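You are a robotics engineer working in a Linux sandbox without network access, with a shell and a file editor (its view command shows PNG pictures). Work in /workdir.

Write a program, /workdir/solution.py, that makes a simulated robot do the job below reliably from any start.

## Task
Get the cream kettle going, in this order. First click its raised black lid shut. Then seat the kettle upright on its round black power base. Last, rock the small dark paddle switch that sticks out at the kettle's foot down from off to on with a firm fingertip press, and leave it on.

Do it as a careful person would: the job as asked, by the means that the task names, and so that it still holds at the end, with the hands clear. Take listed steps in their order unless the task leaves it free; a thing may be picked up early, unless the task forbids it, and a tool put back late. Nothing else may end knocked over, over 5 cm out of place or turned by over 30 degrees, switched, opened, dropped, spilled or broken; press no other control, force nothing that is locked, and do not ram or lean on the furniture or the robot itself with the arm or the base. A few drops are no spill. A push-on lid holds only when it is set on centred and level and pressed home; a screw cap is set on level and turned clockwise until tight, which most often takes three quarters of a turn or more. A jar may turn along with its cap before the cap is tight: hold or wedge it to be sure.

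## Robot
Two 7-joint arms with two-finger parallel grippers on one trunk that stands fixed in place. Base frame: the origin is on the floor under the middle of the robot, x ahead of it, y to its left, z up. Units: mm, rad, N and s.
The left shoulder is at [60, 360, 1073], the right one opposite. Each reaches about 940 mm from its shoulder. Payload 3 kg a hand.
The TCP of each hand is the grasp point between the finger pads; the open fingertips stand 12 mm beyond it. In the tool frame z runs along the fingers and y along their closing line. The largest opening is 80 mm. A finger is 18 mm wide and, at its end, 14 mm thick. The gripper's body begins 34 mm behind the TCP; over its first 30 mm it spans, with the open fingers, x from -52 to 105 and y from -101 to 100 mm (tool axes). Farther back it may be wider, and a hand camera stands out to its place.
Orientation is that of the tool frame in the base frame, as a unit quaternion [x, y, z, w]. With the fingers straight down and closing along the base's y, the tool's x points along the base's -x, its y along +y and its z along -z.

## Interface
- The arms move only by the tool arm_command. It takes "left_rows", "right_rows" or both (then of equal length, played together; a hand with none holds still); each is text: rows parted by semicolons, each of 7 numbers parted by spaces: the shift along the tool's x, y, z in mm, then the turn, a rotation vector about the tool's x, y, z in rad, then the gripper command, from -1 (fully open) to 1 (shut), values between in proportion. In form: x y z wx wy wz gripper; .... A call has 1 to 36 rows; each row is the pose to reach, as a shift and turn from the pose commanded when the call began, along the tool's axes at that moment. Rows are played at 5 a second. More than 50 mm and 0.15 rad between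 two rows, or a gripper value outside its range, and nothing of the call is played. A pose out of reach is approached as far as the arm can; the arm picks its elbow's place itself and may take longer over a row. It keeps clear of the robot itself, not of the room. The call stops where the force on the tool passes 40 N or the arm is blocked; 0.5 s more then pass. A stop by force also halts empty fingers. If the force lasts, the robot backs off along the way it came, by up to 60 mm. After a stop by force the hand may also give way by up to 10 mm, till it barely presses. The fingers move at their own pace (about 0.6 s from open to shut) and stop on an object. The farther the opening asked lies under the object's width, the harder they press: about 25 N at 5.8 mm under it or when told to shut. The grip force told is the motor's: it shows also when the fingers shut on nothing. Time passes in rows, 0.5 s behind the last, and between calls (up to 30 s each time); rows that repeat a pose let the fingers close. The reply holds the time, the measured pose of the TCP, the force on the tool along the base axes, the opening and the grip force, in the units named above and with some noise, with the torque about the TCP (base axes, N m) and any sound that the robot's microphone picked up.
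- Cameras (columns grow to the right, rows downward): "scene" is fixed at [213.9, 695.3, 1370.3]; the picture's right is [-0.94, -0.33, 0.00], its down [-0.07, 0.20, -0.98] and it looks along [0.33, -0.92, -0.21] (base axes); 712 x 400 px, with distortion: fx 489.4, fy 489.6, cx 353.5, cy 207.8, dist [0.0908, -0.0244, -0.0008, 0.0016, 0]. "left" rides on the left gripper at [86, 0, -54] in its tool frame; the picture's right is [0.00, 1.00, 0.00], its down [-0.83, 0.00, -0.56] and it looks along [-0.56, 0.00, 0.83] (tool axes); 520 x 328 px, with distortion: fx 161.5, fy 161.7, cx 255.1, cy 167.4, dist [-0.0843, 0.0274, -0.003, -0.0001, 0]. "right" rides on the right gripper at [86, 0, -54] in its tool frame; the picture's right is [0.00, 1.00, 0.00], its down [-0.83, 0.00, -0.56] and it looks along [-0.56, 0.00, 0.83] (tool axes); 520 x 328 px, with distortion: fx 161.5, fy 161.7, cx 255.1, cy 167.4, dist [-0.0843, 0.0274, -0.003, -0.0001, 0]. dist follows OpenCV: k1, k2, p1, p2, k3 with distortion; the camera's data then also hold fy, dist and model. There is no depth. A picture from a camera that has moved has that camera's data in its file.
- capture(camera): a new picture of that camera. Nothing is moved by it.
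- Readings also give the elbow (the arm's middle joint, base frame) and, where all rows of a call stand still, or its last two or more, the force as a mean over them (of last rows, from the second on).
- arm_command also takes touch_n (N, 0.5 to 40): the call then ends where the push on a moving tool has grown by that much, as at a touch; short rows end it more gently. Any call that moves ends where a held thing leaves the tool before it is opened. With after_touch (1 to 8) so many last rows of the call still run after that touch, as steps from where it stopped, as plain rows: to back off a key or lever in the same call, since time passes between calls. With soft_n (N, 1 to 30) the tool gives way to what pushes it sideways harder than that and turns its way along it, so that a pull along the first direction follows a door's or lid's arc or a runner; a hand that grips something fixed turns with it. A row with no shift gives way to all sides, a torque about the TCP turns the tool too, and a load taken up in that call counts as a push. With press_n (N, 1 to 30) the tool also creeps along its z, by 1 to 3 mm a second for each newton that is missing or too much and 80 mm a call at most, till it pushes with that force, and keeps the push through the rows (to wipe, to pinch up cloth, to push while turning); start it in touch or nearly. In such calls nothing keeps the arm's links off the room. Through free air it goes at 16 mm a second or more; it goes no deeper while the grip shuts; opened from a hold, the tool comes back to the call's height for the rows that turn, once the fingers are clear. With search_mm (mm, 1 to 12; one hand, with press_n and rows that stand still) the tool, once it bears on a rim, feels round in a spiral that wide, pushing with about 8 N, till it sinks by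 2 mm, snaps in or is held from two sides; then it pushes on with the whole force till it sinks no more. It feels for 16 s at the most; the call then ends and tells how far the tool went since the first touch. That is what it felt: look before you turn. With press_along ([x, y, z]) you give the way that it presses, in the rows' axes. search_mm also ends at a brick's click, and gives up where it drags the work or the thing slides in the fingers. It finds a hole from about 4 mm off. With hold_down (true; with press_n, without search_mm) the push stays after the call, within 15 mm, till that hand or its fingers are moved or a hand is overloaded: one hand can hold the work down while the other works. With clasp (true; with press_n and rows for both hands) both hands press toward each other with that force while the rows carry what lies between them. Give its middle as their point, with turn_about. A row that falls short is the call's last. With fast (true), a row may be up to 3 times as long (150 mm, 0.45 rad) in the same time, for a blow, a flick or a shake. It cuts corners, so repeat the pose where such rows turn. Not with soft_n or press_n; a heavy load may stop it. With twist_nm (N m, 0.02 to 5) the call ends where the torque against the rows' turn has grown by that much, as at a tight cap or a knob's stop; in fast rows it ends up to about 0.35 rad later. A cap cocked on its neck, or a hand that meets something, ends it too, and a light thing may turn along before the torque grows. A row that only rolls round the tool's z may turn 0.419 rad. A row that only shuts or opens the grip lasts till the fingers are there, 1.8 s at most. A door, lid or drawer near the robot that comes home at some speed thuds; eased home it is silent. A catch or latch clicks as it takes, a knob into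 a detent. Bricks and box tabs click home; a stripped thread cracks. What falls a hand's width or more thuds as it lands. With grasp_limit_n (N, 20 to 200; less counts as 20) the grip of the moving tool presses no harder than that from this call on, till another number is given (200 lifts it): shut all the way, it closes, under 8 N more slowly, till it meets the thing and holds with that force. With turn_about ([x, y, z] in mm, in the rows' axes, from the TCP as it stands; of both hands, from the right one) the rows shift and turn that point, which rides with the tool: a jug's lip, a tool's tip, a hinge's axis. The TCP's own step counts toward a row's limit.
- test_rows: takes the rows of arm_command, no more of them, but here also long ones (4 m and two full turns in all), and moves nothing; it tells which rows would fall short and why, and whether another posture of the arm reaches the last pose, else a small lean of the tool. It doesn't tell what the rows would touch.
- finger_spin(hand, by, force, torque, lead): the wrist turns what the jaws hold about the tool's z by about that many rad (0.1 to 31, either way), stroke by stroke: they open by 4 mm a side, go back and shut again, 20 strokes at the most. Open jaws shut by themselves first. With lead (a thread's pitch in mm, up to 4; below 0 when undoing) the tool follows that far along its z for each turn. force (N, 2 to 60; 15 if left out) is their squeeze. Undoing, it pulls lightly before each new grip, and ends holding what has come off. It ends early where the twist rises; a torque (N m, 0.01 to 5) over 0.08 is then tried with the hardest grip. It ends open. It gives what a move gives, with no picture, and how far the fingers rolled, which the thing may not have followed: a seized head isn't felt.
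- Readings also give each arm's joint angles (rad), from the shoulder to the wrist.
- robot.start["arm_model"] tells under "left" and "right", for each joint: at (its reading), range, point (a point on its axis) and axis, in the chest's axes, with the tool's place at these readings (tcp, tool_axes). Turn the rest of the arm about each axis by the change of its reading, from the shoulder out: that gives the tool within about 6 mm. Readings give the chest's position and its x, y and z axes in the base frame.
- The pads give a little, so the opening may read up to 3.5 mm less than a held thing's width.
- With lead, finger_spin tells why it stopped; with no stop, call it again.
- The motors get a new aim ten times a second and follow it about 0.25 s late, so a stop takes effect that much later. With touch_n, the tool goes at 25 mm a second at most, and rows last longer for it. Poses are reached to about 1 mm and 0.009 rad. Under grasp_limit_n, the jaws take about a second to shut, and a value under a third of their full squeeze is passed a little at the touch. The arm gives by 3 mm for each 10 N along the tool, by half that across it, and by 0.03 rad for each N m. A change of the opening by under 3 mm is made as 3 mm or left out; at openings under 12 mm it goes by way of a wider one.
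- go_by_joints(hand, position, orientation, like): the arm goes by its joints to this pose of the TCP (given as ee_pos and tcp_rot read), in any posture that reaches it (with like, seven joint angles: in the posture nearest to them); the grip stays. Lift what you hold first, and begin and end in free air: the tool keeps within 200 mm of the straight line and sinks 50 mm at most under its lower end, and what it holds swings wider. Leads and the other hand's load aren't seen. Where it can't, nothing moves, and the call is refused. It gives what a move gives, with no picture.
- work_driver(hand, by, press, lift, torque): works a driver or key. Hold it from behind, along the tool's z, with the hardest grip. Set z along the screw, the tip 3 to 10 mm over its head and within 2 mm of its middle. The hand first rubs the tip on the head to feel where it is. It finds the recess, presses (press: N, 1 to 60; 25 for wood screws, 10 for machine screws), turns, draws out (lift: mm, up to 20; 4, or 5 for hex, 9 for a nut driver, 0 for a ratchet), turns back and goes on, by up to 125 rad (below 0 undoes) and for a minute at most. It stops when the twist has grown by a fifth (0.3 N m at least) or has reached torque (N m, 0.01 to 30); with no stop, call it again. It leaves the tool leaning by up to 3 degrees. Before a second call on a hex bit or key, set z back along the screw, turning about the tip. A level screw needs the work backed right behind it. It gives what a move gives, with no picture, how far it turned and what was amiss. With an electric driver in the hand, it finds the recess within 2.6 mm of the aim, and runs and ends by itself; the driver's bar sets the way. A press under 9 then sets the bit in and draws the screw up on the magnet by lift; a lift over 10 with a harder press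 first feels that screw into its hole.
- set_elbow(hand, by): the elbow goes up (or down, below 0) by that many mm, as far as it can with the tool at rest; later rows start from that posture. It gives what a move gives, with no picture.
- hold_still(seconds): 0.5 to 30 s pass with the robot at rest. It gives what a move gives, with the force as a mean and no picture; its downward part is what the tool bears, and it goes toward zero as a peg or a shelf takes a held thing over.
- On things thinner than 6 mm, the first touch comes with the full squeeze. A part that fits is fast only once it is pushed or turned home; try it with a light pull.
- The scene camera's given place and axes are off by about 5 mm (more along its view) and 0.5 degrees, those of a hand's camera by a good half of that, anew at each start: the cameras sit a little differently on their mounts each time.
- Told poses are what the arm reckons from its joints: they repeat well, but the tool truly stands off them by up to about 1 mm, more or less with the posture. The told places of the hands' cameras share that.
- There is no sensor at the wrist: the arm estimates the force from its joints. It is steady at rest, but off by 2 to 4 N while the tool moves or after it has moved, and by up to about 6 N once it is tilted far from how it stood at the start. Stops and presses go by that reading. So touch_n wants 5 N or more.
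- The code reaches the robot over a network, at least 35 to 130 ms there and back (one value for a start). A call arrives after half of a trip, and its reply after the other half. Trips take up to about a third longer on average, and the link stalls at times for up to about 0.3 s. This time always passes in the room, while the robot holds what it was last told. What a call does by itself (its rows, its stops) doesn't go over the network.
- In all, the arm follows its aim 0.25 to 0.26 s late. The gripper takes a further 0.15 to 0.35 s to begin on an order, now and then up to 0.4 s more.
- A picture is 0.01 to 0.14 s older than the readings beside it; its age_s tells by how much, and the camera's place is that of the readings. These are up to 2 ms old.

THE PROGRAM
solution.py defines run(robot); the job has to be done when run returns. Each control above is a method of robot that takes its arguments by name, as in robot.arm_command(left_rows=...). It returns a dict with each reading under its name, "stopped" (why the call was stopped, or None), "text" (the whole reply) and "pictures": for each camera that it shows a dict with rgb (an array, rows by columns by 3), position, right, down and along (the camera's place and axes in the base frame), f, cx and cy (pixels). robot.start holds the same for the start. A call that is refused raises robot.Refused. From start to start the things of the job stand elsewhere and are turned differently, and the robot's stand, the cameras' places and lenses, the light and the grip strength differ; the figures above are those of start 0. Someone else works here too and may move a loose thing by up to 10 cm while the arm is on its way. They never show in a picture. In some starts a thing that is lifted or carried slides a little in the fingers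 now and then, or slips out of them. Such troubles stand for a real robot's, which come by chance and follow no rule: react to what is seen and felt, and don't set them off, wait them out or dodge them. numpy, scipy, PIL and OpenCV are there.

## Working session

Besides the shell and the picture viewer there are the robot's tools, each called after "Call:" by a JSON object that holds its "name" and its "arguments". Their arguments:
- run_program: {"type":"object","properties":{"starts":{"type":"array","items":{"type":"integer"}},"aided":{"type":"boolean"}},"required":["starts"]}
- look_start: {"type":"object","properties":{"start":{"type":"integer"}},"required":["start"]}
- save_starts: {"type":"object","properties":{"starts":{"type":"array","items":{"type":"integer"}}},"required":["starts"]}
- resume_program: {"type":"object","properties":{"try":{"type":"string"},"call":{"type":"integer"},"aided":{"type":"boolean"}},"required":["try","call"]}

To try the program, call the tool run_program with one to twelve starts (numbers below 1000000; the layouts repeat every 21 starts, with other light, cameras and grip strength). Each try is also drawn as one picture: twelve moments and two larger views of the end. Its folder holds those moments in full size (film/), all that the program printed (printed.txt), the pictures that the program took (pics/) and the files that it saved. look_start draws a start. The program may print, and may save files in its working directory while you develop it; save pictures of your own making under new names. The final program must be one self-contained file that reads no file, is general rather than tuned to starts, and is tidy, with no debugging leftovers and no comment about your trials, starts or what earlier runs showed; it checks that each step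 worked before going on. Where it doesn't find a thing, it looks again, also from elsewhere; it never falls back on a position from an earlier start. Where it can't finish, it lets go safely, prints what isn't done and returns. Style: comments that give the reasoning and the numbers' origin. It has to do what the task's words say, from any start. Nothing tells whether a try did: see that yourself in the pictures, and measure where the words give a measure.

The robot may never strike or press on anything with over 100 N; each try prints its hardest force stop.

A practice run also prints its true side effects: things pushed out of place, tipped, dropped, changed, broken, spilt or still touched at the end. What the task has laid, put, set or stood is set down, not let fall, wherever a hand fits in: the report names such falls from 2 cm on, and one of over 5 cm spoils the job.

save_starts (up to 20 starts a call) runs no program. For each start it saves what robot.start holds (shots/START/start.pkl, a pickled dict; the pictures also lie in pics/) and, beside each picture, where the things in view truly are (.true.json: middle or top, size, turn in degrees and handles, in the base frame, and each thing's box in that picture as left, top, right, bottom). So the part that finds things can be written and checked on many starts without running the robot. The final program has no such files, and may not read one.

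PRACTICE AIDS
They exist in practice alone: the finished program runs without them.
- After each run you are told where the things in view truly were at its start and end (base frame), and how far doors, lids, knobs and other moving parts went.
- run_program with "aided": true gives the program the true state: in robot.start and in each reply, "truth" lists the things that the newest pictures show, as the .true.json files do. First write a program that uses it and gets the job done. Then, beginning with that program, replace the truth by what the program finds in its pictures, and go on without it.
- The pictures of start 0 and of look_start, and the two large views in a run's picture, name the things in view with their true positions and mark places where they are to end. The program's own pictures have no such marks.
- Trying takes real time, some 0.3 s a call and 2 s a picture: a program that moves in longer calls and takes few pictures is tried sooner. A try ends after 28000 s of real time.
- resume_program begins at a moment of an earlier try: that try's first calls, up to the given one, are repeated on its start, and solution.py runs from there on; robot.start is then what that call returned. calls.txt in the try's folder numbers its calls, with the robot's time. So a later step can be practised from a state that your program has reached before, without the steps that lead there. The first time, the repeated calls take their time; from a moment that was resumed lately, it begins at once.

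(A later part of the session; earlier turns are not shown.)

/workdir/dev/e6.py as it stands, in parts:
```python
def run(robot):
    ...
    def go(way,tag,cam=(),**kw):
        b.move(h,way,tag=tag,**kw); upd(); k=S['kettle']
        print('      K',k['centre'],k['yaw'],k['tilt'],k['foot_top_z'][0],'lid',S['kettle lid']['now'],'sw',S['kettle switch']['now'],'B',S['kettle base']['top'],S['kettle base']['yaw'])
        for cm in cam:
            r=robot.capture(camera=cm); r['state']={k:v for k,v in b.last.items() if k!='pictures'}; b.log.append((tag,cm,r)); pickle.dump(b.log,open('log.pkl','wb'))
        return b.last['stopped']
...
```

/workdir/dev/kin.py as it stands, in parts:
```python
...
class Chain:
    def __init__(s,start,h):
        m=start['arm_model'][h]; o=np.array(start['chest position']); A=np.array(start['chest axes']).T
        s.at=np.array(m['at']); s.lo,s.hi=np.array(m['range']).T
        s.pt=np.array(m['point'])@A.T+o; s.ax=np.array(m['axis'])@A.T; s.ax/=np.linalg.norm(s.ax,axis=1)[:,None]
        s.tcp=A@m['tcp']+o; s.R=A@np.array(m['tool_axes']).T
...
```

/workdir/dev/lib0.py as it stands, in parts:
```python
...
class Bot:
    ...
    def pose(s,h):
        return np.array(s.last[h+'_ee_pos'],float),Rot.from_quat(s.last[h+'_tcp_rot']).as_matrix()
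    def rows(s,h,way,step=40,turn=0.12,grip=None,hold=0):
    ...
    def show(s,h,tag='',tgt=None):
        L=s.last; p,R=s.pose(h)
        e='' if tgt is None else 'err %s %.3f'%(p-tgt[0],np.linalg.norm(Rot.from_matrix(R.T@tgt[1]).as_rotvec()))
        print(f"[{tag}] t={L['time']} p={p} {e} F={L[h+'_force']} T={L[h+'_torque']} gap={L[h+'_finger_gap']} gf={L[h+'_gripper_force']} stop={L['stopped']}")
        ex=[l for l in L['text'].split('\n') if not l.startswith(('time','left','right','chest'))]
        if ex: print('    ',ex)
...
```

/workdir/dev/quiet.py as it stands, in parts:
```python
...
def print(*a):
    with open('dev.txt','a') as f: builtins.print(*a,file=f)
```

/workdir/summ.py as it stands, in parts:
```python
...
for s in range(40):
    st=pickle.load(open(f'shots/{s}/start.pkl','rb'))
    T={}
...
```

Call:
{"name": "run_program", "arguments": {"starts": [22,43,64,14,35,15,36,7,28,20], "aided": true}}

```text
start 22: the program ran to its end; ended at 64 s after 38 calls; force stops 0; side effects: none; picture: runs/009_start22/film.png
truly, at the start (base frame, mm): kettle lid middle [577.0, -21.0, 1176.0], turned to 81.8 degrees (shut 0.0, open 82.0); kettle middle [599.0, -20.0, 1018.0], turned -180.0 degrees; kettle base top [841.0, -9.0, 937.0], turned 134.0 degrees; kettle switch middle [575.0, 77.0, 942.0], turned to 0.0 degrees (shut 0.0, open 14.0); fridge door middle [491.0, -619.0, 1262.0], turned to 0.0 degrees (shut 0.0, open 112.0)
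truly, at the end (base frame, mm): kettle lid middle [839.0, -10.0, 1135.0], turned to -0.0 degrees (shut 0.0, open 82.0); kettle middle [811.0, -10.0, 1034.0], turned -180.0 degrees; kettle switch middle [787.0, 86.0, 949.0], turned to 14.0 degrees (shut 0.0, open 14.0); tea mug middle [646.0, 233.0, 964.0], turned -105.0 degrees; kettle base middle [841.0, -9.0, 931.0], turned -26.0 degrees; blender jug middle [850.0, 425.0, 1173.0], turned -90.0 degrees; blender speed dial middle [757.0, 450.0, 1005.0], turned to 0.0 degrees (shut 0.0, open 120.0); kettle base cord middle [1038.0, 2.0, 938.0]; blender lid middle [850.0, 450.0, 1282.0], turned -90.0 degrees; blender middle [850.0, 450.0, 995.0], turned -90.0 degrees; fridge door middle [491.0, -619.0, 1262.0], turned to 0.0 degrees (shut 0.0, open 112.0); candle drawer middle [741.0, 133.0, 732.0], slid to 0.0 (shut 0.0, open 457.0); kettle base plug middle [1133.0, -80.0, 1060.0], turned -90.0 degrees
truly, parts that move: kettle lid turns from 0 (shut) to 82 (open) degrees: 81.8 at the start, -0 to 81.8 on the way, -0 at the end; kettle switch turns from 0 (shut) to 14 (open) degrees: 0 at the start, 0 to 14 on the way, 14 at the end; fridge door turns from 0 (shut) to 112 (open) degrees: 0 at the start, 0 to 0 on the way, 0 at the end; candle drawer slides from 0 (shut) to 457 (open) mm: 0 at the start, 0 to 0 on the way, 0 at the end; blender speed dial turns from 0 (shut) to 120 (open) degrees: 0 at the start, 0 to 0 on the way, 0 at the end

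start 43: the program ran to its end; ended at 64 s after 38 calls; force stops 0; side effects: none; picture: runs/009_start43/film.png
truly, at the start (base frame, mm): kettle lid middle [577.0, -20.0, 1176.0], turned to 81.8 degrees (shut 0.0, open 82.0); kettle middle [599.0, -20.0, 1018.0], turned -180.0 degrees; kettle base top [841.0, -9.0, 937.0], turned 134.0 degrees; kettle switch middle [574.0, 77.0, 942.0], turned to 0.0 degrees (shut 0.0, open 14.0)
truly, at the end (base frame, mm): kettle lid middle [838.0, -10.0, 1135.0], turned to -0.0 degrees (shut 0.0, open 82.0); kettle middle [810.0, -10.0, 1034.0], turned 180.0 degrees; kettle switch middle [787.0, 86.0, 949.0], turned to 14.0 degrees (shut 0.0, open 14.0); tea mug middle [645.0, 234.0, 964.0], turned -105.0 degrees; kettle base middle [841.0, -9.0, 931.0], turned -26.0 degrees; blender jug middle [850.0, 425.0, 1173.0], turned -90.0 degrees; blender speed dial middle [757.0, 450.0, 1005.0], turned to 0.0 degrees (shut 0.0, open 120.0); kettle base cord middle [1038.0, 2.0, 938.0]; blender lid middle [850.0, 450.0, 1282.0], turned -90.0 degrees; blender middle [850.0, 450.0, 995.0], turned -90.0 degrees; fridge door middle [491.0, -619.0, 1262.0], turned to 0.0 degrees (shut 0.0, open 112.0); candle drawer middle [741.0, 133.0, 732.0], slid to 0.0 (shut 0.0, open 457.0); kettle base plug middle [1133.0, -80.0, 1060.0], turned -90.0 degrees
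truly, parts that move: kettle lid turns from 0 (shut) to 82 (open) degrees: 81.8 at the start, -0 to 81.8 on the way, -0 at the end; kettle switch turns from 0 (shut) to 14 (open) degrees: 0 at the start, 0 to 14 on the way, 14 at the end; fridge door turns from 0 (shut) to 112 (open) degrees: 0 at the start, 0 to 0 on the way, 0 at the end; candle drawer slides from 0 (shut) to 457 (open) mm: 0 at the start, 0 to 0 on the way, 0 at the end; blender speed dial turns from 0 (shut) to 120 (open) degrees: 0 at the start, 0 to 0 on the way, 0 at the end

start 64: the program ran to its end; ended at 63 s after 38 calls; force stops 0; side effects: none; picture: runs/009_start64/film.png
truly, at the start (base frame, mm): kettle lid middle [577.0, -21.0, 1176.0], turned to 81.8 degrees (shut 0.0, open 82.0); kettle middle [599.0, -20.0, 1018.0], turned -180.0 degrees; kettle base top [841.0, -9.0, 937.0], turned 134.0 degrees; kettle switch middle [575.0, 77.0, 942.0], turned to 0.0 degrees (shut 0.0, open 14.0); blender lid middle [850.0, 450.0, 1282.0], turned -90.0 degrees; tea mug middle [646.0, 233.0, 964.0], turned -105.0 degrees; fridge door middle [491.0, -619.0, 1262.0], turned to 0.0 degrees (shut 0.0, open 112.0)
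truly, at the end (base frame, mm): kettle lid middle [837.0, -11.0, 1135.0], turned to -0.0 degrees (shut 0.0, open 82.0); kettle middle [809.0, -10.0, 1034.0], turned 180.0 degrees; kettle switch middle [786.0, 85.0, 949.0], turned to 14.0 degrees (shut 0.0, open 14.0); tea mug middle [646.0, 233.0, 964.0], turned -105.0 degrees; kettle base middle [841.0, -9.0, 931.0], turned -26.0 degrees; blender jug middle [850.0, 425.0, 1173.0], turned -90.0 degrees; blender speed dial middle [757.0, 450.0, 1005.0], turned to 0.0 degrees (shut 0.0, open 120.0); kettle base cord middle [1038.0, 2.0, 938.0]; blender lid middle [850.0, 450.0, 1282.0], turned -90.0 degrees; blender middle [850.0, 450.0, 995.0], turned -90.0 degrees; fridge door middle [491.0, -619.0, 1262.0], turned to 0.0 degrees (shut 0.0, open 112.0); candle drawer middle [741.0, 133.0, 732.0], slid to 0.0 (shut 0.0, open 457.0); kettle base plug middle [1133.0, -80.0, 1060.0], turned -90.0 degrees
truly, parts that move: kettle lid turns from 0 (shut) to 82 (open) degrees: 81.8 at the start, -0 to 81.8 on the way, -0 at the end; kettle switch turns from 0 (shut) to 14 (open) degrees: 0 at the start, 0 to 14 on the way, 14 at the end; fridge door turns from 0 (shut) to 112 (open) degrees: 0 at the start, 0 to 0 on the way, 0 at the end; candle drawer slides from 0 (shut) to 457 (open) mm: 0 at the start, 0 to 0 on the way, 0 at the end; blender speed dial turns from 0 (shut) to 120 (open) degrees: 0 at the start, 0 to 0 on the way, 0 at the end

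start 14: the program ran to its end; ended at 65 s after 38 calls; force stops 0; side effects: none; picture: runs/009_start14/film.png
truly, at the start (base frame, mm): kettle lid middle [627.0, -71.0, 1176.0], turned to 81.8 degrees (shut 0.0, open 82.0); kettle middle [649.0, -70.0, 1018.0], turned -180.0 degrees; kettle base top [903.0, -26.0, 937.0], turned 97.0 degrees; kettle switch middle [625.0, 27.0, 942.0], turned to 0.0 degrees (shut 0.0, open 14.0); fridge door middle [541.0, -669.0, 1262.0], turned to 0.0 degrees (shut 0.0, open 112.0)
truly, at the end (base frame, mm): kettle lid middle [900.0, -26.0, 1135.0], turned to -0.0 degrees (shut 0.0, open 82.0); kettle middle [872.0, -26.0, 1034.0], turned -179.0 degrees; kettle switch middle [848.0, 70.0, 949.0], turned to 14.0 degrees (shut 0.0, open 14.0); tea mug middle [696.0, 183.0, 964.0], turned -104.0 degrees; kettle base middle [903.0, -26.0, 931.0], turned -63.0 degrees; blender jug middle [900.0, 375.0, 1173.0], turned -90.0 degrees; blender speed dial middle [807.0, 400.0, 1005.0], turned to 0.0 degrees (shut 0.0, open 120.0); blender lid middle [900.0, 400.0, 1282.0], turned -90.0 degrees; blender middle [900.0, 400.0, 995.0], turned -90.0 degrees; kettle base cord middle [1114.0, -57.0, 938.0]; candle drawer middle [791.0, 83.0, 732.0], slid to 0.0 (shut 0.0, open 457.0); kettle base plug middle [1183.0, -130.0, 1060.0], turned -90.0 degrees
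truly, parts that move: kettle lid turns from 0 (shut) to 82 (open) degrees: 81.8 at the start, -0 to 81.8 on the way, -0 at the end; kettle switch turns from 0 (shut) to 14 (open) degrees: 0 at the start, 0 to 14 on the way, 14 at the end; fridge door turns from 0 (shut) to 112 (open) degrees: 0 at the start, 0 to 0 on the way, 0 at the end; candle drawer slides from 0 (shut) to 457 (open) mm: 0 at the start, 0 to 0 on the way, 0 at the end; blender speed dial turns from 0 (shut) to 120 (open) degrees: 0 at the start, 0 to 0 on the way, 0 at the end

start 35: the program ran to its end; ended at 65 s after 38 calls; force stops 0; side effects: none; picture: runs/009_start35/film.png
truly, at the start (base frame, mm): kettle lid middle [627.0, -71.0, 1176.0], turned to 81.8 degrees (shut 0.0, open 82.0); kettle middle [649.0, -70.0, 1018.0], turned -180.0 degrees; kettle base top [903.0, -26.0, 937.0], turned 97.0 degrees; kettle switch middle [625.0, 27.0, 942.0], turned to 0.0 degrees (shut 0.0, open 14.0); tea mug middle [696.0, 183.0, 964.0], turned -105.0 degrees
truly, at the end (base frame, mm): kettle lid middle [900.0, -27.0, 1135.0], turned to -0.0 degrees (shut 0.0, open 82.0); kettle middle [872.0, -26.0, 1034.0], turned 180.0 degrees; kettle switch middle [849.0, 69.0, 949.0], turned to 14.0 degrees (shut 0.0, open 14.0); tea mug middle [696.0, 183.0, 964.0], turned -105.0 degrees; kettle base middle [903.0, -26.0, 931.0], turned -63.0 degrees; blender jug middle [900.0, 375.0, 1173.0], turned -90.0 degrees; blender speed dial middle [807.0, 400.0, 1005.0], turned to 0.0 degrees (shut 0.0, open 120.0); blender lid middle [900.0, 400.0, 1282.0], turned -90.0 degrees; blender middle [900.0, 400.0, 995.0], turned -90.0 degrees; kettle base cord middle [1114.0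, -57.0, 938.0]; candle drawer middle [791.0, 83.0, 732.0], slid to 0.0 (shut 0.0, open 457.0); kettle base plug middle [1183.0, -130.0, 1060.0], turned -90.0 degrees
truly, parts that move: kettle lid turns from 0 (shut) to 82 (open) degrees: 81.8 at the start, -0 to 81.8 on the way, -0 at the end; kettle switch turns from 0 (shut) to 14 (open) degrees: 0 at the start, 0 to 14 on the way, 14 at the end; candle drawer slides from 0 (shut) to 457 (open) mm: 0 at the start, 0 to 0 on the way, 0 at the end; blender speed dial turns from 0 (shut) to 120 (open) degrees: 0 at the start, 0 to 0 on the way, 0 at the end

start 15: the program ran to its end; ended at 66 s after 38 calls; force stops 0; side effects: none; picture: runs/009_start15/film.png
truly, at the start (base frame, mm): kettle lid middle [577.0, -71.0, 1176.0], turned to 81.8 degrees (shut 0.0, open 82.0); kettle middle [599.0, -70.0, 1018.0], turned -180.0 degrees; kettle base top [874.0, -38.0, 937.0], turned 91.0 degrees; kettle switch middle [575.0, 27.0, 942.0], turned to 0.0 degrees (shut 0.0, open 14.0); fridge door middle [491.0, -669.0, 1262.0], turned to 0.0 degrees (shut 0.0, open 112.0)
truly, at the end (base frame, mm): kettle lid middle [871.0, -39.0, 1135.0], turned to -0.0 degrees (shut 0.0, open 82.0); kettle middle [843.0, -38.0, 1034.0], turned -180.0 degrees; kettle switch middle [820.0, 57.0, 949.0], turned to 14.0 degrees (shut 0.0, open 14.0); tea mug middle [646.0, 183.0, 964.0], turned -105.0 degrees; kettle base middle [874.0, -38.0, 931.0], turned -69.0 degrees; blender jug middle [850.0, 375.0, 1173.0], turned -90.0 degrees; blender speed dial middle [757.0, 400.0, 1005.0], turned to 0.0 degrees (shut 0.0, open 120.0); blender lid middle [850.0, 400.0, 1282.0], turned -90.0 degrees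; blender middle [850.0, 400.0, 995.0], turned -90.0 degrees; kettle base cord middle [1078.0, -64.0, 938.0]; kettle base plug middle [1133.0, -130.0, 1060.0], turned -90.0 degrees; candle drawer middle [741.0, 83.0, 732.0], slid to 0.0 (shut 0.0, open 457.0); fridge door middle [491.0, -669.0, 1262.0], turned to 0.0 degrees (shut 0.0, open 112.0)
truly, parts that move: kettle lid turns from 0 (shut) to 82 (open) degrees: 81.8 at the start, -0 to 81.8 on the way, -0 at the end; kettle switch turns from 0 (shut) to 14 (open) degrees: 0 at the start, 0 to 14 on the way, 14 at the end; fridge door turns from 0 (shut) to 112 (open) degrees: 0 at the start, 0 to 0 on the way, 0 at the end; candle drawer slides from 0 (shut) to 457 (open) mm: 0 at the start, 0 to 0 on the way, 0 at the end; blender speed dial turns from 0 (shut) to 120 (open) degrees: 0 at the start, 0 to 0 on the way, 0 at the end

start 36: the program ran to its end; ended at 68 s after 38 calls; force stops 0; side effects: none; picture: runs/009_start36/film.png
truly, at the start (base frame, mm): kettle lid middle [577.0, -71.0, 1176.0], turned to 81.8 degrees (shut 0.0, open 82.0); kettle middle [599.0, -70.0, 1018.0], turned -180.0 degrees; kettle base top [874.0, -38.0, 937.0], turned 91.0 degrees; kettle switch middle [575.0, 27.0, 942.0], turned to 0.0 degrees (shut 0.0, open 14.0); blender lid middle [850.0, 400.0, 1282.0], turned -90.0 degrees; blender jug middle [850.0, 375.0, 1173.0], turned -90.0 degrees; tea mug middle [646.0, 183.0, 964.0], turned -105.0 degrees; blender speed dial middle [757.0, 400.0, 1005.0], turned to 0.0 degrees (shut 0.0, open 120.0); blender drive middle [850.0, 400.0, 1066.0], turned to -0.0 degrees (shut 0.0, open 180.0)
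truly, at the end (base frame, mm): kettle lid middle [872.0, -39.0, 1135.0], turned to -0.0 degrees (shut 0.0, open 82.0); kettle middle [844.0, -39.0, 1034.0], turned -180.0 degrees; kettle switch middle [820.0, 57.0, 949.0], turned to 14.0 degrees (shut 0.0, open 14.0); kettle base middle [874.0, -38.0, 931.0], turned -69.0 degrees; tea mug middle [646.0, 183.0, 964.0], turned -105.0 degrees; blender jug middle [850.0, 375.0, 1173.0], turned -90.0 degrees; blender drive middle [850.0, 400.0, 1066.0], turned to -0.0 degrees (shut 0.0, open 180.0); blender lid middle [850.0, 400.0, 1282.0], turned -90.0 degrees; blender speed dial middle [757.0, 400.0, 1005.0], turned to 0.0 degrees (shut 0.0, open 120.0); blender middle [850.0, 400.0, 995.0], turned -90.0 degrees; kettle base cord middle [1078.0, -64.0, 938.0]; kettle base plug middle [1133.0, -130.0, 1060.0], turned -90.0 degrees; candle drawer middle [741.0, 83.0, 732.0], slid to 0.0 (shut 0.0, open 457.0); fridge door middle [491.0, -669.0, 1262.0], turned to 0.0 degrees (shut 0.0, open 112.0)
truly, parts that move: kettle lid turns from 0 (shut) to 82 (open) degrees: 81.8 at the start, -0 to 81.8 on the way, -0 at the end; kettle switch turns from 0 (shut) to 14 (open) degrees: 0 at the start, 0 to 14 on the way, 14 at the end; blender speed dial turns from 0 (shut) to 120 (open) degrees: 0 at the start, 0 to 0 on the way, 0 at the end; blender drive turns from 0 (shut) to 180 (open) degrees: -0 at the start, -0 to -0 on the way, -0 at the end; fridge door turns from 0 (shut) to 112 (open) degrees: 0 at the start, 0 to 0 on the way, 0 at the end; candle drawer slides from 0 (shut) to 457 (open) mm: 0 at the start, 0 to 0 on the way, 0 at the end

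start 7: the program ran to its end; ended at 67 s after 38 calls; force stops 0; side effects: none; picture: runs/009_start7/film.png
truly, at the start (base frame, mm): kettle lid middle [577.0, -71.0, 1176.0], turned to 81.8 degrees (shut 0.0, open 82.0); kettle middle [599.0, -70.0, 1018.0], turned -180.0 degrees; kettle base top [884.0, 8.0, 937.0], turned 178.0 degrees; kettle switch middle [575.0, 27.0, 942.0], turned to 0.0 degrees (shut 0.0, open 14.0); fridge door middle [491.0, -669.0, 1262.0], turned to 0.0 degrees (shut 0.0, open 112.0)
truly, at the end (base frame, mm): kettle lid middle [881.0, 8.0, 1135.0], turned to -0.0 degrees (shut 0.0, open 82.0); kettle middle [853.0, 8.0, 1034.0], turned -179.0 degrees; kettle switch middle [828.0, 104.0, 949.0], turned to 14.0 degrees (shut 0.0, open 14.0); tea mug middle [646.0, 183.0, 964.0], turned -105.0 degrees; kettle base middle [884.0, 8.0, 931.0], turned 18.0 degrees; blender jug middle [850.0, 375.0, 1173.0], turned -90.0 degrees; blender speed dial middle [757.0, 400.0, 1005.0], turned to 0.0 degrees (shut 0.0, open 120.0); blender lid middle [850.0, 400.0, 1282.0], turned -90.0 degrees; blender middle [850.0, 400.0, 995.0], turned -90.0 degrees; kettle base cord middle [1020.0, -15.0, 953.0]; candle drawer middle [741.0, 83.0, 732.0], slid to 0.0 (shut 0.0, open 457.0); kettle base plug middle [1133.0, -130.0, 1060.0], turned -90.0 degrees; fridge door middle [491.0, -669.0, 1262.0], turned to 0.0 degrees (shut 0.0, open 112.0)
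truly, parts that move: kettle lid turns from 0 (shut) to 82 (open) degrees: 81.8 at the start, -0 to 81.8 on the way, -0 at the end; kettle switch turns from 0 (shut) to 14 (open) degrees: 0 at the start, 0 to 14 on the way, 14 at the end; fridge door turns from 0 (shut) to 112 (open) degrees: 0 at the start, 0 to 0 on the way, 0 at the end; candle drawer slides from 0 (shut) to 457 (open) mm: 0 at the start, 0 to 0 on the way, 0 at the end; blender speed dial turns from 0 (shut) to 120 (open) degrees: 0 at the start, 0 to 0 on the way, 0 at the end; kitchen window right handle turns from 0 (shut) to 90 (open) degrees: 0 at the start, 0 to 0 on the way, 0 at the end

start 28: the program ran to its end; ended at 65 s after 38 calls; force stops 0; side effects: none; picture: runs/009_start28/film.png
truly, at the start (base frame, mm): kettle lid middle [577.0, -70.0, 1176.0], turned to 81.8 degrees (shut 0.0, open 82.0); kettle middle [599.0, -70.0, 1018.0], turned -180.0 degrees; kettle base top [884.0, 8.0, 937.0], turned 178.0 degrees; kettle switch middle [575.0, 27.0, 942.0], turned to 0.0 degrees (shut 0.0, open 14.0); fridge door middle [491.0, -669.0, 1262.0], turned to 0.0 degrees (shut 0.0, open 112.0)
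truly, at the end (base frame, mm): kettle lid middle [883.0, 6.0, 1135.0], turned to -0.0 degrees (shut 0.0, open 82.0); kettle middle [855.0, 6.0, 1034.0], turned -180.0 degrees; kettle switch middle [830.0, 102.0, 949.0], turned to 14.0 degrees (shut 0.0, open 14.0); tea mug middle [645.0, 184.0, 964.0], turned -105.0 degrees; kettle base middle [884.0, 8.0, 931.0], turned 18.0 degrees; blender jug middle [850.0, 375.0, 1173.0], turned -90.0 degrees; blender drive middle [850.0, 400.0, 1066.0], turned to -0.0 degrees (shut 0.0, open 180.0); blender lid middle [850.0, 400.0, 1282.0], turned -90.0 degrees; blender speed dial middle [757.0, 400.0, 1005.0], turned to 0.0 degrees (shut 0.0, open 120.0); blender middle [850.0, 400.0, 995.0], turned -90.0 degrees; kettle base cord middle [1020.0, -15.0, 953.0]; candle drawer middle [741.0, 83.0, 732.0], slid to 0.0 (shut 0.0, open 457.0); kettle base plug middle [1133.0, -130.0, 1060.0], turned -90.0 degrees; fridge door middle [491.0, -669.0, 1262.0], turned to 0.0 degrees (shut 0.0, open 112.0); kitchen window right handle middle [1148.0, 177.0, 1425.0], turned to 0.0 degrees (shut 0.0, open 90.0)
truly, parts that move: kettle lid turns from 0 (shut) to 82 (open) degrees: 81.8 at the start, -0 to 81.8 on the way, -0 at the end; kettle switch turns from 0 (shut) to 14 (open) degrees: 0 at the start, 0 to 14 on the way, 14 at the end; fridge door turns from 0 (shut) to 112 (open) degrees: 0 at the start, 0 to 0 on the way, 0 at the end; candle drawer slides from 0 (shut) to 457 (open) mm: 0 at the start, 0 to 0 on the way, 0 at the end; blender drive turns from 0 (shut) to 180 (open) degrees: -0 at the start, -0 to -0 on the way, -0 at the end; blender speed dial turns from 0 (shut) to 120 (open) degrees: 0 at the start, 0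 to 0 on the way, 0 at the end; kitchen window right handle turns from 0 (shut) to 90 (open) degrees: 0 at the start, 0 to 0 on the way, 0 at the end

start 20: the program ran to its end; ended at 62 s after 38 calls; force stops 1, the hardest at 48 N; side effects: none; picture: runs/009_start20/film.png
truly, at the start (base frame, mm): kettle lid middle [577.0, -121.0, 1176.0], turned to 81.8 degrees (shut 0.0, open 82.0); kettle middle [599.0, -120.0, 1018.0], turned -180.0 degrees; kettle base top [838.0, -24.0, 937.0], turned -152.0 degrees; kettle switch middle [575.0, -23.0, 942.0], turned to 0.0 degrees (shut 0.0, open 14.0)
truly, at the end (base frame, mm): kettle lid middle [829.0, -34.0, 1138.0], turned to -0.0 degrees (shut 0.0, open 82.0); kettle middle [804.0, -29.0, 1037.0], turned -179.0 degrees; kettle switch middle [781.0, 70.0, 965.0], turned to 0.0 degrees (shut 0.0, open 14.0); blender jug middle [850.0, 325.0, 1173.0], turned -90.0 degrees; tea mug middle [644.0, 136.0, 964.0], turned -103.0 degrees; blender lid middle [850.0, 350.0, 1282.0], turned -90.0 degrees; blender drive middle [850.0, 350.0, 1066.0], turned to -0.0 degrees (shut 0.0, open 180.0); kettle base middle [839.0, -24.0, 931.0], turned 47.0 degrees; blender speed dial middle [757.0, 350.0, 1005.0], turned to 0.0 degrees (shut 0.0, open 120.0); blender middle [850.0, 350.0, 995.0], turned -90.0 degrees; kettle base cord middle [961.0, -67.0, 962.0]
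truly, parts that move: kettle lid turns from 0 (shut) to 82 (open) degrees: 81.8 at the start, -0 to 81.8 on the way, -0 at the end; kettle switch turns from 0 (shut) to 14 (open) degrees: 0 at the start, 0 to 0 on the way, 0 at the end; candle drawer slides from 0 (shut) to 457 (open) mm: 0 at the start, 0 to 0 on the way, 0 at the end; blender speed dial turns from 0 (shut) to 120 (open) degrees: 0 at the start, 0 to 0 on the way, 0 at the end; blender drive turns from 0 (shut) to 180 (open) degrees: -0 at the start, -0 to -0 on the way, -0 at the end
```

```bash
cd /workdir; for s in 22 43 64 14 35 15 36 7 28 20; do echo "== $s: $(grep -A2 -E '^\[(lift|half|carry|fine|down)' runs/009_start$s/dev.txt | grep '  K' | sed -E 's/ lid.*//; s/ +K //; s/\.0//g' | tr '\n' '|')"; done; grep -A40 '^\[fine' runs/009_start20/dev.txt | cut -c1-170 | head -24; for s in 22 43 14 35 15 36 7 28; do grep -h '^\[press\]' runs/009_start$s/dev.txt | cut -c1-100; done
```

```text
== 22: [598, -21, 1033] 180 1 933|[596, -19, 1054] 180 1 954|[704, -13, 1054] -180 1 954|[809, -9, 1054] -180 1 953|[809, -10, 1054] 180 1 953|[811, -10, 1034] -180 0 936|
== 43: [597, -20, 1030] 180 2 928|[597, -21, 1055] 180 1 956|[702, -12, 1055] -180 1 955|[810, -10, 1055] 180 1 954|[809, -10, 1055] 180 1 955|[810, -10, 1034] 180 0 936|
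== 64: [597, -20, 1032] 180 1 931|[597, -20, 1054] 179 1 955|[704, -12, 1054] 180 1 954|[809, -9, 1054] 180 1 954|[809, -9, 1054] 180 1 954|[810, -10, 1034] 180 0 935|
== 14: [645, -70, 1031] -180 1 930|[647, -70, 1054] -180 0 956|[759, -49, 1055] -180 0 956|[871, -25, 1053] -180 1 953|[872, -25, 1053] -179 1 953|[872, -26, 1034] -179 0 935|
== 35: [647, -71, 1033] 180 2 931|[646, -70, 1055] 179 1 955|[759, -47, 1055] 180 1 955|[872, -26, 1055] 180 1 954|[872, -26, 1055] 180 1 954|[872, -26, 1034] 180 0 936|
== 15: [597, -69, 1033] -180 1 933|[597, -69, 1055] -180 1 955|[720, -54, 1055] -180 1 954|[842, -38, 1055] -180 2 953|[843, -38, 1055] -180 1 955|[844, -38, 1034] -180 0 936|
== 36: [597, -70, 1033] -180 1 932|[597, -69, 1055] -180 1 956|[719, -53, 1054] -180 1 954|[842, -37, 1053] -180 1 952|[843, -39, 1053] -180 1 952|[844, -39, 1034] -180 0 936|
== 7: [597, -69, 1033] -179 1 933|[597, -68, 1054] -179 1 953|[724, -31, 1054] -180 1 954|[853, 8, 1054] -180 1 953|[853, 8, 1053] -180 2 952|[854, 8, 1034] -179 0 936|
== 28: [595, -69, 1031] -179 2 929|[598, -69, 1055] -180 1 956|[724, -30, 1054] -180 1 953|[851, 9, 1052] -179 2 951|[853, 7, 1052] -179 2 950|[855, 6, 1034] -179 0 936|
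== 20: [596, -120, 1033] -179 1 933|[597, -119, 1055] -179 1 956|[702, -71, 1055] -179 1 956|[806, -24, 1056] -179 1 956|[807, -26, 1056] -179 1 956|[806, -27, 1038] -179 1 937|
[fine] t=39.2 p=[ 736.1  -26.5 1106.5] err [-0.3  -0.45 -0.1 ] 0.006 F=[1.5, 1.0, -13.4] T=[-0.38, 1.31, -0.17] gap=0.0 gf=28.9 stop=None
      K [807.0, -26.0, 1056.0] -179.0 1 956.0 lid -0.0 sw 0.0 B [838.0, -24.0, 937.0] -152.0
[down] t=41.8 p=[ 734.   -28.2 1086.7] err [-2.1 -1.7  9.7] 0.030 F=[-4.9, -1.2, 3.0] T=[-0.09, 0.78, 0.19] gap=0.0 gf=29.4 stop=None
      K [806.0, -27.0, 1038.0] -179.0 1 937.0 lid -0.0 sw 0.0 B [838.0, -24.0, 937.0] -152.0
[open] t=44.1 p=[ 735.9  -26.4 1081.6] err [ 1.9  1.8 -5.1] 0.022 F=[-2.7, 0.7, 2.3] T=[-0.58, 0.26, -0.11] gap=79.6 gf=0.0 stop=None
      K [805.0, -29.0, 1037.0] -179.0 3 932.0 lid -0.0 sw 0.0 B [838.0, -24.0, 937.0] -152.0
[back] t=46.5 p=[ 644.7  -28.2 1082.6] err [ 0.7  0.  -4.1] 0.005 F=[1.1, -0.5, 0.3] T=[-0.27, 0.09, 0.02] gap=79.6 gf=0.1 stop=None
      K [804.0, -29.0, 1037.0] -179.0 3 932.0 lid -0.0 sw 0.0 B [838.0, -24.0, 937.0] -152.0
[roll] t=55.3 p=[ 756.4   87.8 1136.2] err [-0.55 -0.26 -0.08] 0.005 F=[-0.3, 1.9, -0.6] T=[-0.17, -0.15, -0.24] gap=0.0 gf=28.7 stop=None
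      K [804.0, -29.0, 1037.0] -179.0 3 932.0 lid -0.0 sw 0.0 B [838.0, -24.0, 937.0] -152.0
[presw] t=56.9 p=[ 771.2   79.3 1030.8] err [ 0.01  5.   33.31] 0.071 F=[0.4, 3.1, 5.3] T=[0.14, 0.48, -0.32] gap=4.4 gf=0.1 stop=stopped in row 4 (left hand): the force 
     ['stops so far: 1, the hardest at 48 N', 'stopped in row 4 (left hand): the force on the tool passed its limit at 48 N (the readings are from after the stop); the co
      K [804.0, -29.0, 1037.0] -179.0 3 932.0 lid -0.0 sw 0.0 B [838.0, -24.0, 937.0] -152.0
[press] t=59.0 p=[ 771.    79.6 1029.3] err [-0.19  5.3  76.81] 0.083 F=[0.6, 2.2, 3.4] T=[0.2, 0.34, -0.32] gap=0.0 gf=0.1 stop=stopped in row 6 (left hand): the force o
     ['stops so far: 1, the hardest at 48 N', "stopped in row 6 (left hand): the force on the tool changed by as much as was asked; the commanded pose now lies on the row
      K [804.0, -29.0, 1037.0] -179.0 3 932.0 lid -0.0 sw 0.0 B [838.0, -24.0, 937.0] -152.0
[off] t=60.5 p=[ 771.6   80.  1054. ] err [ 0.6  0.4 -0.3] 0.011 F=[-0.9, 1.0, 0.9] T=[-0.06, 0.02, -0.22] gap=0.0 gf=0.0 stop=None
     ['stops so far: 1, the hardest at 48 N']
      K [804.0, -29.0, 1037.0] -179.0 3 932.0 lid -0.0 sw 0.0 B [838.0, -24.0, 937.0] -152.0
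[away] t=62.2 p=[ 750.6   99.7 1207.7] err [-0.05  0.45  0.12] 0.004 F=[-0.3, 0.4, -0.3] T=[-0.03, -0.07, -0.15] gap=0.0 gf=0.0 stop=None
     ['stops so far: 1, the hardest at 48 N']
      K [804.0, -29.0, 1037.0] -179.0 3 932.0 lid -0.0 sw 0.0 B [838.0, -24.0, 937.0] -152.0
[press] t=60.9 p=[779.5  93.2 965. ] err [-0.5  -0.66  8.51] 0.009 F=[0.7, 2.7, 2.0] T=[-0.06, -0.07
[press] t=61.2 p=[778.9  94.8 964.9] err [-0.1   0.94  8.41] 0.012 F=[1.0, -0.3, 0.6] T=[0.17, 0.45,
[press] t=62.4 p=[841.6  76.8 968.2] err [ 2.41 -0.5  11.71] 0.016 F=[0.3, -1.9, 0.1] T=[-0.08, 0.11
[press] t=62.5 p=[840.8  78.  964.1] err [-0.2   0.14  7.61] 0.003 F=[-2.2, 0.0, 8.9] T=[0.24, 0.18,
[press] t=63.4 p=[812.1  66.5 963.8] err [0.1  0.64 7.31] 0.010 F=[0.6, -1.2, 10.1] T=[0.38, 0.54, 0
[press] t=64.4 p=[813.5  62.6 966.9] err [ 0.5  -2.26 10.41] 0.017 F=[0.2, -0.3, -2.6] T=[0.27, -0.2
[press] t=63.2 p=[820.4 111.7 964.6] err [0.21 0.4  8.11] 0.007 F=[0.3, 1.6, 2.2] T=[-0.24, -0.04, -
[press] t=62.1 p=[822.3 109.7 964.9] err [0.11 0.4  8.41] 0.003 F=[-0.5, -0.6, 2.3] T=[0.01, -0.12, 
```

```bash
cd /workdir; cat > dev/vis0.py <<'E'
import numpy as np, cv2
from scipy.spatial.transform import Rotation as Rot
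from scipy.ndimage import map_coordinates
def rz(a): return Rot.from_rotvec([0,0,a]).as_matrix()
def ring(r,z,x=0.,n=48):
    a=np.arange(n)*2*np.pi/n
    return np.c_[x+r*np.cos(a),r*np.sin(a),np.full(n,float(z))]
def box(x,y,z): return np.array([[a,b,c] for a in x for b in y for c in z],float)
D0=dict(rf=77,hf=14,rb=77,rm=71,rt=62,ht=194,hx=127,hz1=179,hz0=45,hr=26,ha=13,hb=13,hat=12,
  p0=100,p1=125,pw=11,pz0=20,pz1=25,aw=5,pa=120,lr=62,lc=55,lz0=197,lz1=203,ld=212,kx=15,kr=13,kz0=223,kz1=231,ks=6,
  ga=60,gw=11,gz0=32,gz1=148,gr0=77,gr1=67,br=88,bh=23,bz=0,brt=88)
def kettle_parts(D,lid,switch=0.):
    "name, vertices, dark, plane (point, normal)"
    g=type('D',(),D); P=[]
    P.append(('foot',np.r_[ring(g.rf,0.5),ring(g.rf,g.hf)],1,([0,0,g.hf],[0,0,-1])))
    P.append(('body',np.r_[ring(g.rb,g.hf),ring(g.rm,100),ring(g.rt,g.ht)],0,None))
    a=np.linspace(0,np.pi/2,5); r=g.hr
    line=[(-62,g.hz1,np.pi/2)]+[(-g.hx+r-r*np.sin(t),g.hz1-r+r*np.cos(t),np.pi/2+t) for t in a]+[(-g.hx+r-r*np.cos(t),g.hz0+r-r*np.sin(t),np.pi+t) for t in a]+[(-74,g.hz0,1.5*np.pi)]
    u=np.arange(24)*2*np.pi/24
    secs=[]
    for x,z,t in line:
        ra=g.hat+(g.ha-g.hat)*np.cos(t)**2
        secs.append(np.c_[x+ra*np.cos(u)*np.cos(t),g.hb*np.sin(u),z+ra*np.cos(u)*np.sin(t)])
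    for s0,s1 in zip(secs,secs[1:]): P.append(('handle',np.r_[s0,s1],1,([-62,0,180],[-1,0,.08])))
    Z=rz(np.radians(g.pa)); piv=np.array([72.6,0,22]); S=Rot.from_rotvec([0,np.radians(switch),0]).as_matrix()
    for v in (box((77,g.p0),(-g.aw,g.aw),(g.pz0,g.pz1)),box((g.p0,g.p1),(-g.pw,g.pw),(g.pz0,g.pz1))):
        P.append(('paddle',((v-piv)@S.T+piv)@Z.T,1,(Z@[76,0,22],Z@[1,0,.08])))
    Z=rz(np.radians(g.ga))
    P.append(('gauge',np.r_[box([g.gr0],(-g.gw,g.gw),[g.gz0]),box([g.gr1],(-g.gw,g.gw),[g.gz1])]@Z.T,1,(Z@[76,0,22],Z@[1,0,.08])))
    H=np.array([-62,0,199.]); L=Rot.from_rotvec([0,-np.radians(lid),0]).as_matrix()
    disc=np.r_[ring(g.lr,g.lz0),ring(g.lr,g.lz1),ring(g.lr*.7,g.lz1+(g.ld-g.lz1)*.51),ring(g.lr*.3,g.lz1+(g.ld-g.lz1)*.91)]; disc[:,0]=np.minimum(disc[:,0],g.lc)
    P.append(('mouth',ring(g.rt-2,g.ht+1),2,([0,0,g.ht],[0,0,1])))
    for n,v in (('lid',disc),('stem',np.r_[ring(g.ks,208,g.kx,16),ring(g.ks,g.kz0,g.kx,16)]),('knob',np.r_[ring(g.kr*.8,g.kz0-1.5,g.kx,24),ring(g.kr,g.kz0+1,g.kx,24),ring(g.kr,g.kz1-3,g.kx,24),ring(g.kr*.7,g.kz1,g.kx,24)])):
        P.append((n,(v-H)@L.T+H,1,([0,0,g.ht],[0,0,1])))
    return P
def base_parts(D):
    g=type('D',(),D)
    return [('base',np.r_[ring(g.br,g.bz),ring(g.brt,g.bh)],1,None)]
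class View:
    def __init__(s,pic,name,state=None):
        s.name=name; s.pic=pic; s.C=np.array(pic['position'],float); s.A=np.array([pic['right'],pic['down'],pic['along']],float)
        s.rgb=pic['rgb']; s.grey=cv2.GaussianBlur(s.rgb.astype(np.float32).mean(2),(0,0),0.6)
        s.hand=np.zeros(s.grey.shape,np.uint8)
        if name!='scene' and state is not None:
            R=Rot.from_quat(state[name+'_tcp_rot']).as_matrix(); p=np.array(state[name+'_ee_pos']); g=state[name+'_finger_gap']/2
            for sg in (1,-1):
                v=np.r_[box((-11,11),(sg*(g-2),sg*(g+16)),[13]),box((-13,13),(sg*(g-2),sg*(g+28)),[-36])]
                cv2.fillConvexPoly(s.hand,cv2.convexHull(s.pix(s.cam(v@R.T+p,np.zeros(6))).round().astype(np.int32)),1)
            s.hand[280:]=1; s.hand=cv2.dilate(s.hand,np.ones((7,7),np.uint8))
    def cam(s,X,c):
        Y=(X-s.C)@s.A.T
        return Y+c[:3]+np.cross(c[3:],Y)
    def pix(s,Y):
        p=s.pic; z=np.maximum(Y[...,2],5); x=Y[...,0]/z; y=Y[...,1]/z; k1,k2,p1,p2,k3=p['dist']
        r=np.minimum(x*x+y*y,5 if s.name!='scene' else 2); g=1+r*(k1+r*(k2+r*k3))
        return np.stack([p['cx']+p['f']*(x*g+2*p1*x*y+p2*(r+2*x*x)),p['cy']+p['fy']*(y*g+2*p2*x*y+p1*(r+2*y*y))],-1)
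def outline(v,c,things,space=3.):
    "things: list of (parts,R,t), far first. returns per thing arrays"
    ids=np.zeros(v.grey.shape,np.int32); out=[]; dark=[0]; k=0
    for ti,(parts,R,t) in enumerate(things):
        eye=R.T@(v.C-t)
        order=sorted(range(len(parts)),key=lambda i:0 if parts[i][3] is None else np.sign((eye-parts[i][3][0])@np.array(parts[i][3][1])))
        for pi in order:
            n,V,dk,_=parts[pi]; Y=v.cam(V@R.T+t,c); ok=np.where(Y[:,2]>15)[0]
            if len(ok)<3: continue
            h=ok[cv2.convexHull((Y[ok,:2]/Y[ok,2:]).astype(np.float32)*100,returnPoints=False)[:,0]]
            h=np.r_[h,h[:1]]; px=v.pix(Y[h]); L=np.r_[0,np.cumsum(np.minimum(np.linalg.norm(np.diff(px,axis=0),axis=1),400))]
            u=np.interp(np.arange(0,L[-1],1.),L,np.arange(len(h))); i=np.minimum(u.astype(int),len(h)-2); a=(u-i)[:,None]
            Yp=Y[h[i]]*(1-a)+Y[h[i+1]]*a; q=v.pix(Yp); d=v.pix(Yp+1e-3*(Y[h[i+1]]-Y[h[i]]))-q
            if len(q)<4: continue
            nrm=np.c_[d[:,1],-d[:,0]]/(np.linalg.norm(d,axis=1)[:,None]+1e-12)
            k+=1; dark.append(dk); cv2.fillPoly(ids,[(np.clip(q,-2000,2000)*16).round().astype(np.int32)],k,shift=4)
            m=slice(1,None,int(space)); out.append((ti,pi,k,dk,h[i][m],h[i+1][m],a[m],q[m],nrm[m]))
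    dark=np.array(dark); res=[]; H,W=ids.shape
    for ti,pi,k,dk,i,j,a,q,n in out:
        def at(im,o): 
            p=(q+o*n).round().astype(int); return im[np.clip(p[:,1],0,H-1),np.clip(p[:,0],0,W-1)]
        ok=(q[:,0]>4)&(q[:,0]<W-5)&(q[:,1]>4)&(q[:,1]<H-5)&(at(v.hand,0)==0)&(at(ids,-.8)==k)&(at(ids,1.5)<k)&(dk!=2)
        for o in (1.5,2.5): ok&=(dark[at(ids,o)]==1-dk)
        ok&=dark[at(ids,-1.5)]==dk
        if ok.any(): res.append((ti,pi,i[ok],j[ok],a[ok],q[ok],n[ok]*(1 if dk else -1)))
    return res,ids
def edges(v,q,n,w):
    o=np.arange(-w-1.5,w+1.51,.5); p=q[:,None]+o[:,None]*n[:,None]
    I=map_coordinates(v.grey,[p[...,1],p[...,0]],order=1,mode='nearest')
    G=(I[:,4:]-I[:,:-4]); S=G*np.exp(-.5*(o[2:-2]/(w*1.0))**2)/(I[:,:-4]+40)
    k=np.clip(S.argmax(1),1,G.shape[1]-2); r=np.arange(len(q))
    for _ in range(2): k=np.clip(k+(G[r,k+1]>G[r,k])*1-(G[r,k-1]>G[r,k])*1,1,G.shape[1]-2)
    a,b,c=G[r,k-1],G[r,k],G[r,k+1]; den=a-2*b+c
    off=o[2:-2][k]+.25*np.clip((a-c)/np.where(den<-1e-6,den,-1e9),-1,1)
    good=(b>=a)&(b>=c)
    return off,np.clip((b/(I[r,k]+25)-.12)/.3,0,1)*good
E
cat > dev/calib.py <<'E'
import sys,pickle,glob; sys.path.insert(0,'dev')
from vis0 import *
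from scipy.optimize import least_squares
np.set_printoptions(precision=2,suppress=True,linewidth=170)
def load(run):
    L=pickle.load(open(run+'/log.pkl','rb')); out=[]; st=None
    for tag,cam,r in L:
        st=r.get('state',st); out.append((tag,View(r['pictures'][cam],cam,st),{t['name']+('2' if t['name']=='kettle base' and 'top' not in t else ''):t for t in r['truth']}))
    return out
runs=[]
for run in ['runs/007_start4','runs/007_start16']+['runs/009_start%d'%s for s in (22,43,64,14,35,15,36,7,28,20)]:
    V=[x for x in load(run) if x[0] in list('abcdefghijkl')+['end','behind','over','pre']]
    s=int(run.split('start')[1]); st=pickle.load(open(f'shots/{s%21}/start.pkl','rb'))
    import json,os
    T={t['name']:t for t in json.load(open(f'shots/{s%21}/pics/000_scene.true.json'))['things']}
    if s<40 and '009' in run: V.append(('start',View(pickle.load(open(f'shots/{s}/start.pkl','rb'))['pictures']['scene'],'scene'),None))
    K=np.array(T['kettle']['centre'])+[31.3,0,0]; K[2]=920; B=np.array(T['kettle base']['top']); B[2]=920
    runs.append(dict(views=[(t,v,0 if t in('over','pre') else 81.8) for t,v,_ in V],K=K,B=B,c={'left':np.zeros(6),'scene':np.zeros(6)},name=run))
D=dict(D0)
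if len(sys.argv)>1: D.update(pickle.load(open('dev/dims.pkl','rb')))
keys=[k for k in D if k not in('rm','rt','ht','bz','lz0')]; bias=0
SIG={'left':np.array([2,2,3,.005,.005,.005]),'scene':np.array([4,4,8,.009,.009,.009])}
for it,w in enumerate([6,5,4,3,2.5,2,2,2] if len(sys.argv)==1 else [3,2,2,2]):
    PP={l:[kettle_parts(D,l),base_parts(D)] for l in (0,81.8)}
    dP={l:[[kettle_parts({**D,k:D[k]+.1},l),base_parts({**D,k:D[k]+.1})] for k in keys] for l in (0,81.8)}
    nk=len(keys)+1; N=nk+12*len(runs); Hs=np.zeros((N,N)); g=np.zeros(N); stats={}
    for ri,r in enumerate(runs):
        for tag,v,lid in r['views']:
            c=r['c'][v.name]; th=[(PP[lid][1],np.eye(3),r['B']),(PP[lid][0],np.eye(3),r['K'])]
            res,_=outline(v,c,th)
            for ti,pi,i,j,a,q,n in res:
                off,wt=edges(v,q,n,w); off=off-bias; Vv=th[ti][0][pi][1]; p=Vv[i]*(1-a)+Vv[j]*a; Y=v.cam(p+th[ti][2],c)
                G=np.stack([((v.pix(Y+e*.01)-q)*n).sum(1)*100 for e in np.eye(3)],1)
                J=np.zeros((len(q),N))
                for ki in range(nk-1):
                    V2=dP[lid][ki][1-ti][pi][1]; J[:,ki]=((((V2[i]*(1-a)+V2[j]*a)-p)*10)@v.A.T*G).sum(1)
                J[:,nk-1]=1
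                o=nk+ri*12+(6 if v.name=='scene' else 0); J[:,o:o+3]=G; J[:,o+3:o+6]=np.cross(Y,G)
                W=wt/(1+(off/(w/4))**2); Hs+=J.T@(J*W[:,None]); g+=J.T@(W*off)
                stats.setdefault(th[ti][0][pi][0],[]).append(off[wt>.5])
        for ci,cn in enumerate(['left','scene']):
            o=nk+ri*12+6*ci; Hs[o:o+6,o:o+6]+=np.diag(1/SIG[cn]**2); g[o:o+6]-=r['c'][cn]/SIG[cn]**2
    Hs[:nk,:nk]+=np.eye(nk)*1.0
    dx=np.linalg.solve(Hs,g)
    for ki,k in enumerate(keys): D[k]+=dx[ki]
    bias+=dx[nk-1]
    for ri,r in enumerate(runs):
        r['c']['left']+=dx[nk+ri*12:nk+ri*12+6]; r['c']['scene']+=dx[nk+ri*12+6:nk+ri*12+12]
print({k:(len(np.concatenate(x)),round(float(np.median(np.abs(np.concatenate(x)))),2)) for k,x in stats.items()},bias)
print({k:round(float(x),1) for k,x in D.items()}); pickle.dump(D,open('dev/dims.pkl','wb'))
for r in runs: print(r['name'],r['c']['left']*[1,1,1,57,57,57],r['c']['scene']*[1,1,1,57,57,57])
tiles=[]
for ri,tags in ((0,'cdfikl'),(2,['over','pre','start'])):
  r=runs[ri]
  for tag,v,lid in r['views']:
    if tag not in list(tags): continue
    res,_=outline(v,r['c'][v.name],[(base_parts(D),np.eye(3),r['B']),(kettle_parts(D,lid),np.eye(3),r['K'])],2)
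    S=4; im=cv2.resize(v.rgb,None,fx=S,fy=S,interpolation=cv2.INTER_CUBIC); Q=np.concatenate([x[5] for x in res])
    for q in Q: cv2.circle(im,tuple(((q+.5)*S-.5).round().astype(int)),1,(0,255,0),-1)
    lo=np.maximum((Q.min(0)-8)*S,0).astype(int); hi=((Q.max(0)+8)*S).astype(int); im=im[lo[1]:hi[1],lo[0]:hi[0]]
    s=min(520/im.shape[1],520/im.shape[0]); im=cv2.resize(im,None,fx=s,fy=s,interpolation=cv2.INTER_AREA); t=np.zeros((520,520,3),np.uint8); t[:im.shape[0],:im.shape[1]]=im; tiles.append(t)
cv2.imwrite('m.png',np.vstack([np.hstack(tiles[i:i+3]) for i in (0,3,6)])[...,::-1])
E
time python3 dev/calib.py
```

```text
{'base': (2411, 0.18), 'foot': (799, 0.22), 'body': (815, 0.17), 'handle': (3590, 0.4), 'paddle': (1102, 0.22), 'gauge': (392, 0.2), 'lid': (2389, 0.34), 'knob': (244, 0.29), 'stem': (34, 0.09)} -0.16789267550611914
{'rf': 77.9, 'hf': 16.0, 'rb': 78.5, 'rm': 71.0, 'rt': 62.0, 'ht': 194.0, 'hx': 124.3, 'hz1': 178.9, 'hz0': 39.1, 'hr': 29.8, 'ha': 11.5, 'hb': 11.5, 'hat': 12.0, 'p0': 97.0, 'p1': 126.4, 'pw': 12.6, 'pz0': 19.7, 'pz1': 23.5, 'aw': 5.2, 'pa': 120.0, 'lr': 58.7, 'lc': 59.1, 'lz0': 197.0, 'lz1': 200.7, 'ld': 208.7, 'kx': 11.9, 'kr': 11.5, 'kz0': 217.9, 'kz1': 226.0, 'ks': 5.5, 'ga': 68.7, 'gw': 3.0, 'gz0': 32.8, 'gz1': 144.5, 'gr0': 77.0, 'gr1': 64.7, 'br': 90.0, 'bh': 21.4, 'bz': 0.0, 'brt': 90.4}
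runs/007_start4 [ 0.59 -0.8   0.43 -0.01  0.08 -0.06] [-0.98 -0.88 10.87  0.42 -0.37 -0.32]
runs/007_start16 [ 1.59  3.74  6.68  0.03 -0.05  0.13] [ 1.1  -0.21  2.15  0.04  0.32 -0.26]
runs/009_start22 [ 0.72  2.22  2.87 -0.12 -0.19  0.01] [-1.93  0.48  2.8  -0.17 -0.45 -0.02]
runs/009_start43 [-0.87 -1.96  6.4   0.05 -0.05  0.3 ] [0. 0. 0. 0. 0. 0.]
runs/009_start64 [-1.58  1.49  1.53  0.05 -0.14 -0.1 ] [0. 0. 0. 0. 0. 0.]
runs/009_start14 [-1.14  1.21  7.65  0.34 -0.48 -0.05] [ 0.75 -1.28 10.33 -0.18  0.12  0.2 ]
runs/009_start35 [-2.32 -0.93 -1.72  0.04 -0.2  -0.07] [-0.04 -0.87  1.68 -0.09  0.13  0.39]
runs/009_start15 [-0.49  3.15 -2.24  0.16 -0.25 -0.13] [ 0.34 -1.4   1.62  0.15  0.02 -0.03]
runs/009_start36 [ 0.74  0.42  3.14  0.2  -0.38  0.2 ] [ 2.85 -1.67  3.03  0.15 -0.02  0.26]
runs/009_start7 [ 0.4   2.96  8.66 -0.14  0.    0.06] [  1.19  -0.5  -11.    -0.24  -0.06   0.37]
runs/009_start28 [ 1.34  0.94  0.61  0.19  0.05 -0.36] [ 0.61 -1.26  4.44  0.2   0.19  0.28]
runs/009_start20 [-0.87 -4.58  0.76  0.29 -0.41  0.09] [-0.13  0.64  1.94 -0.28 -0.04 -0.24]
real	0m32.243s
user	0m57.769s
sys	0m0.854s
```

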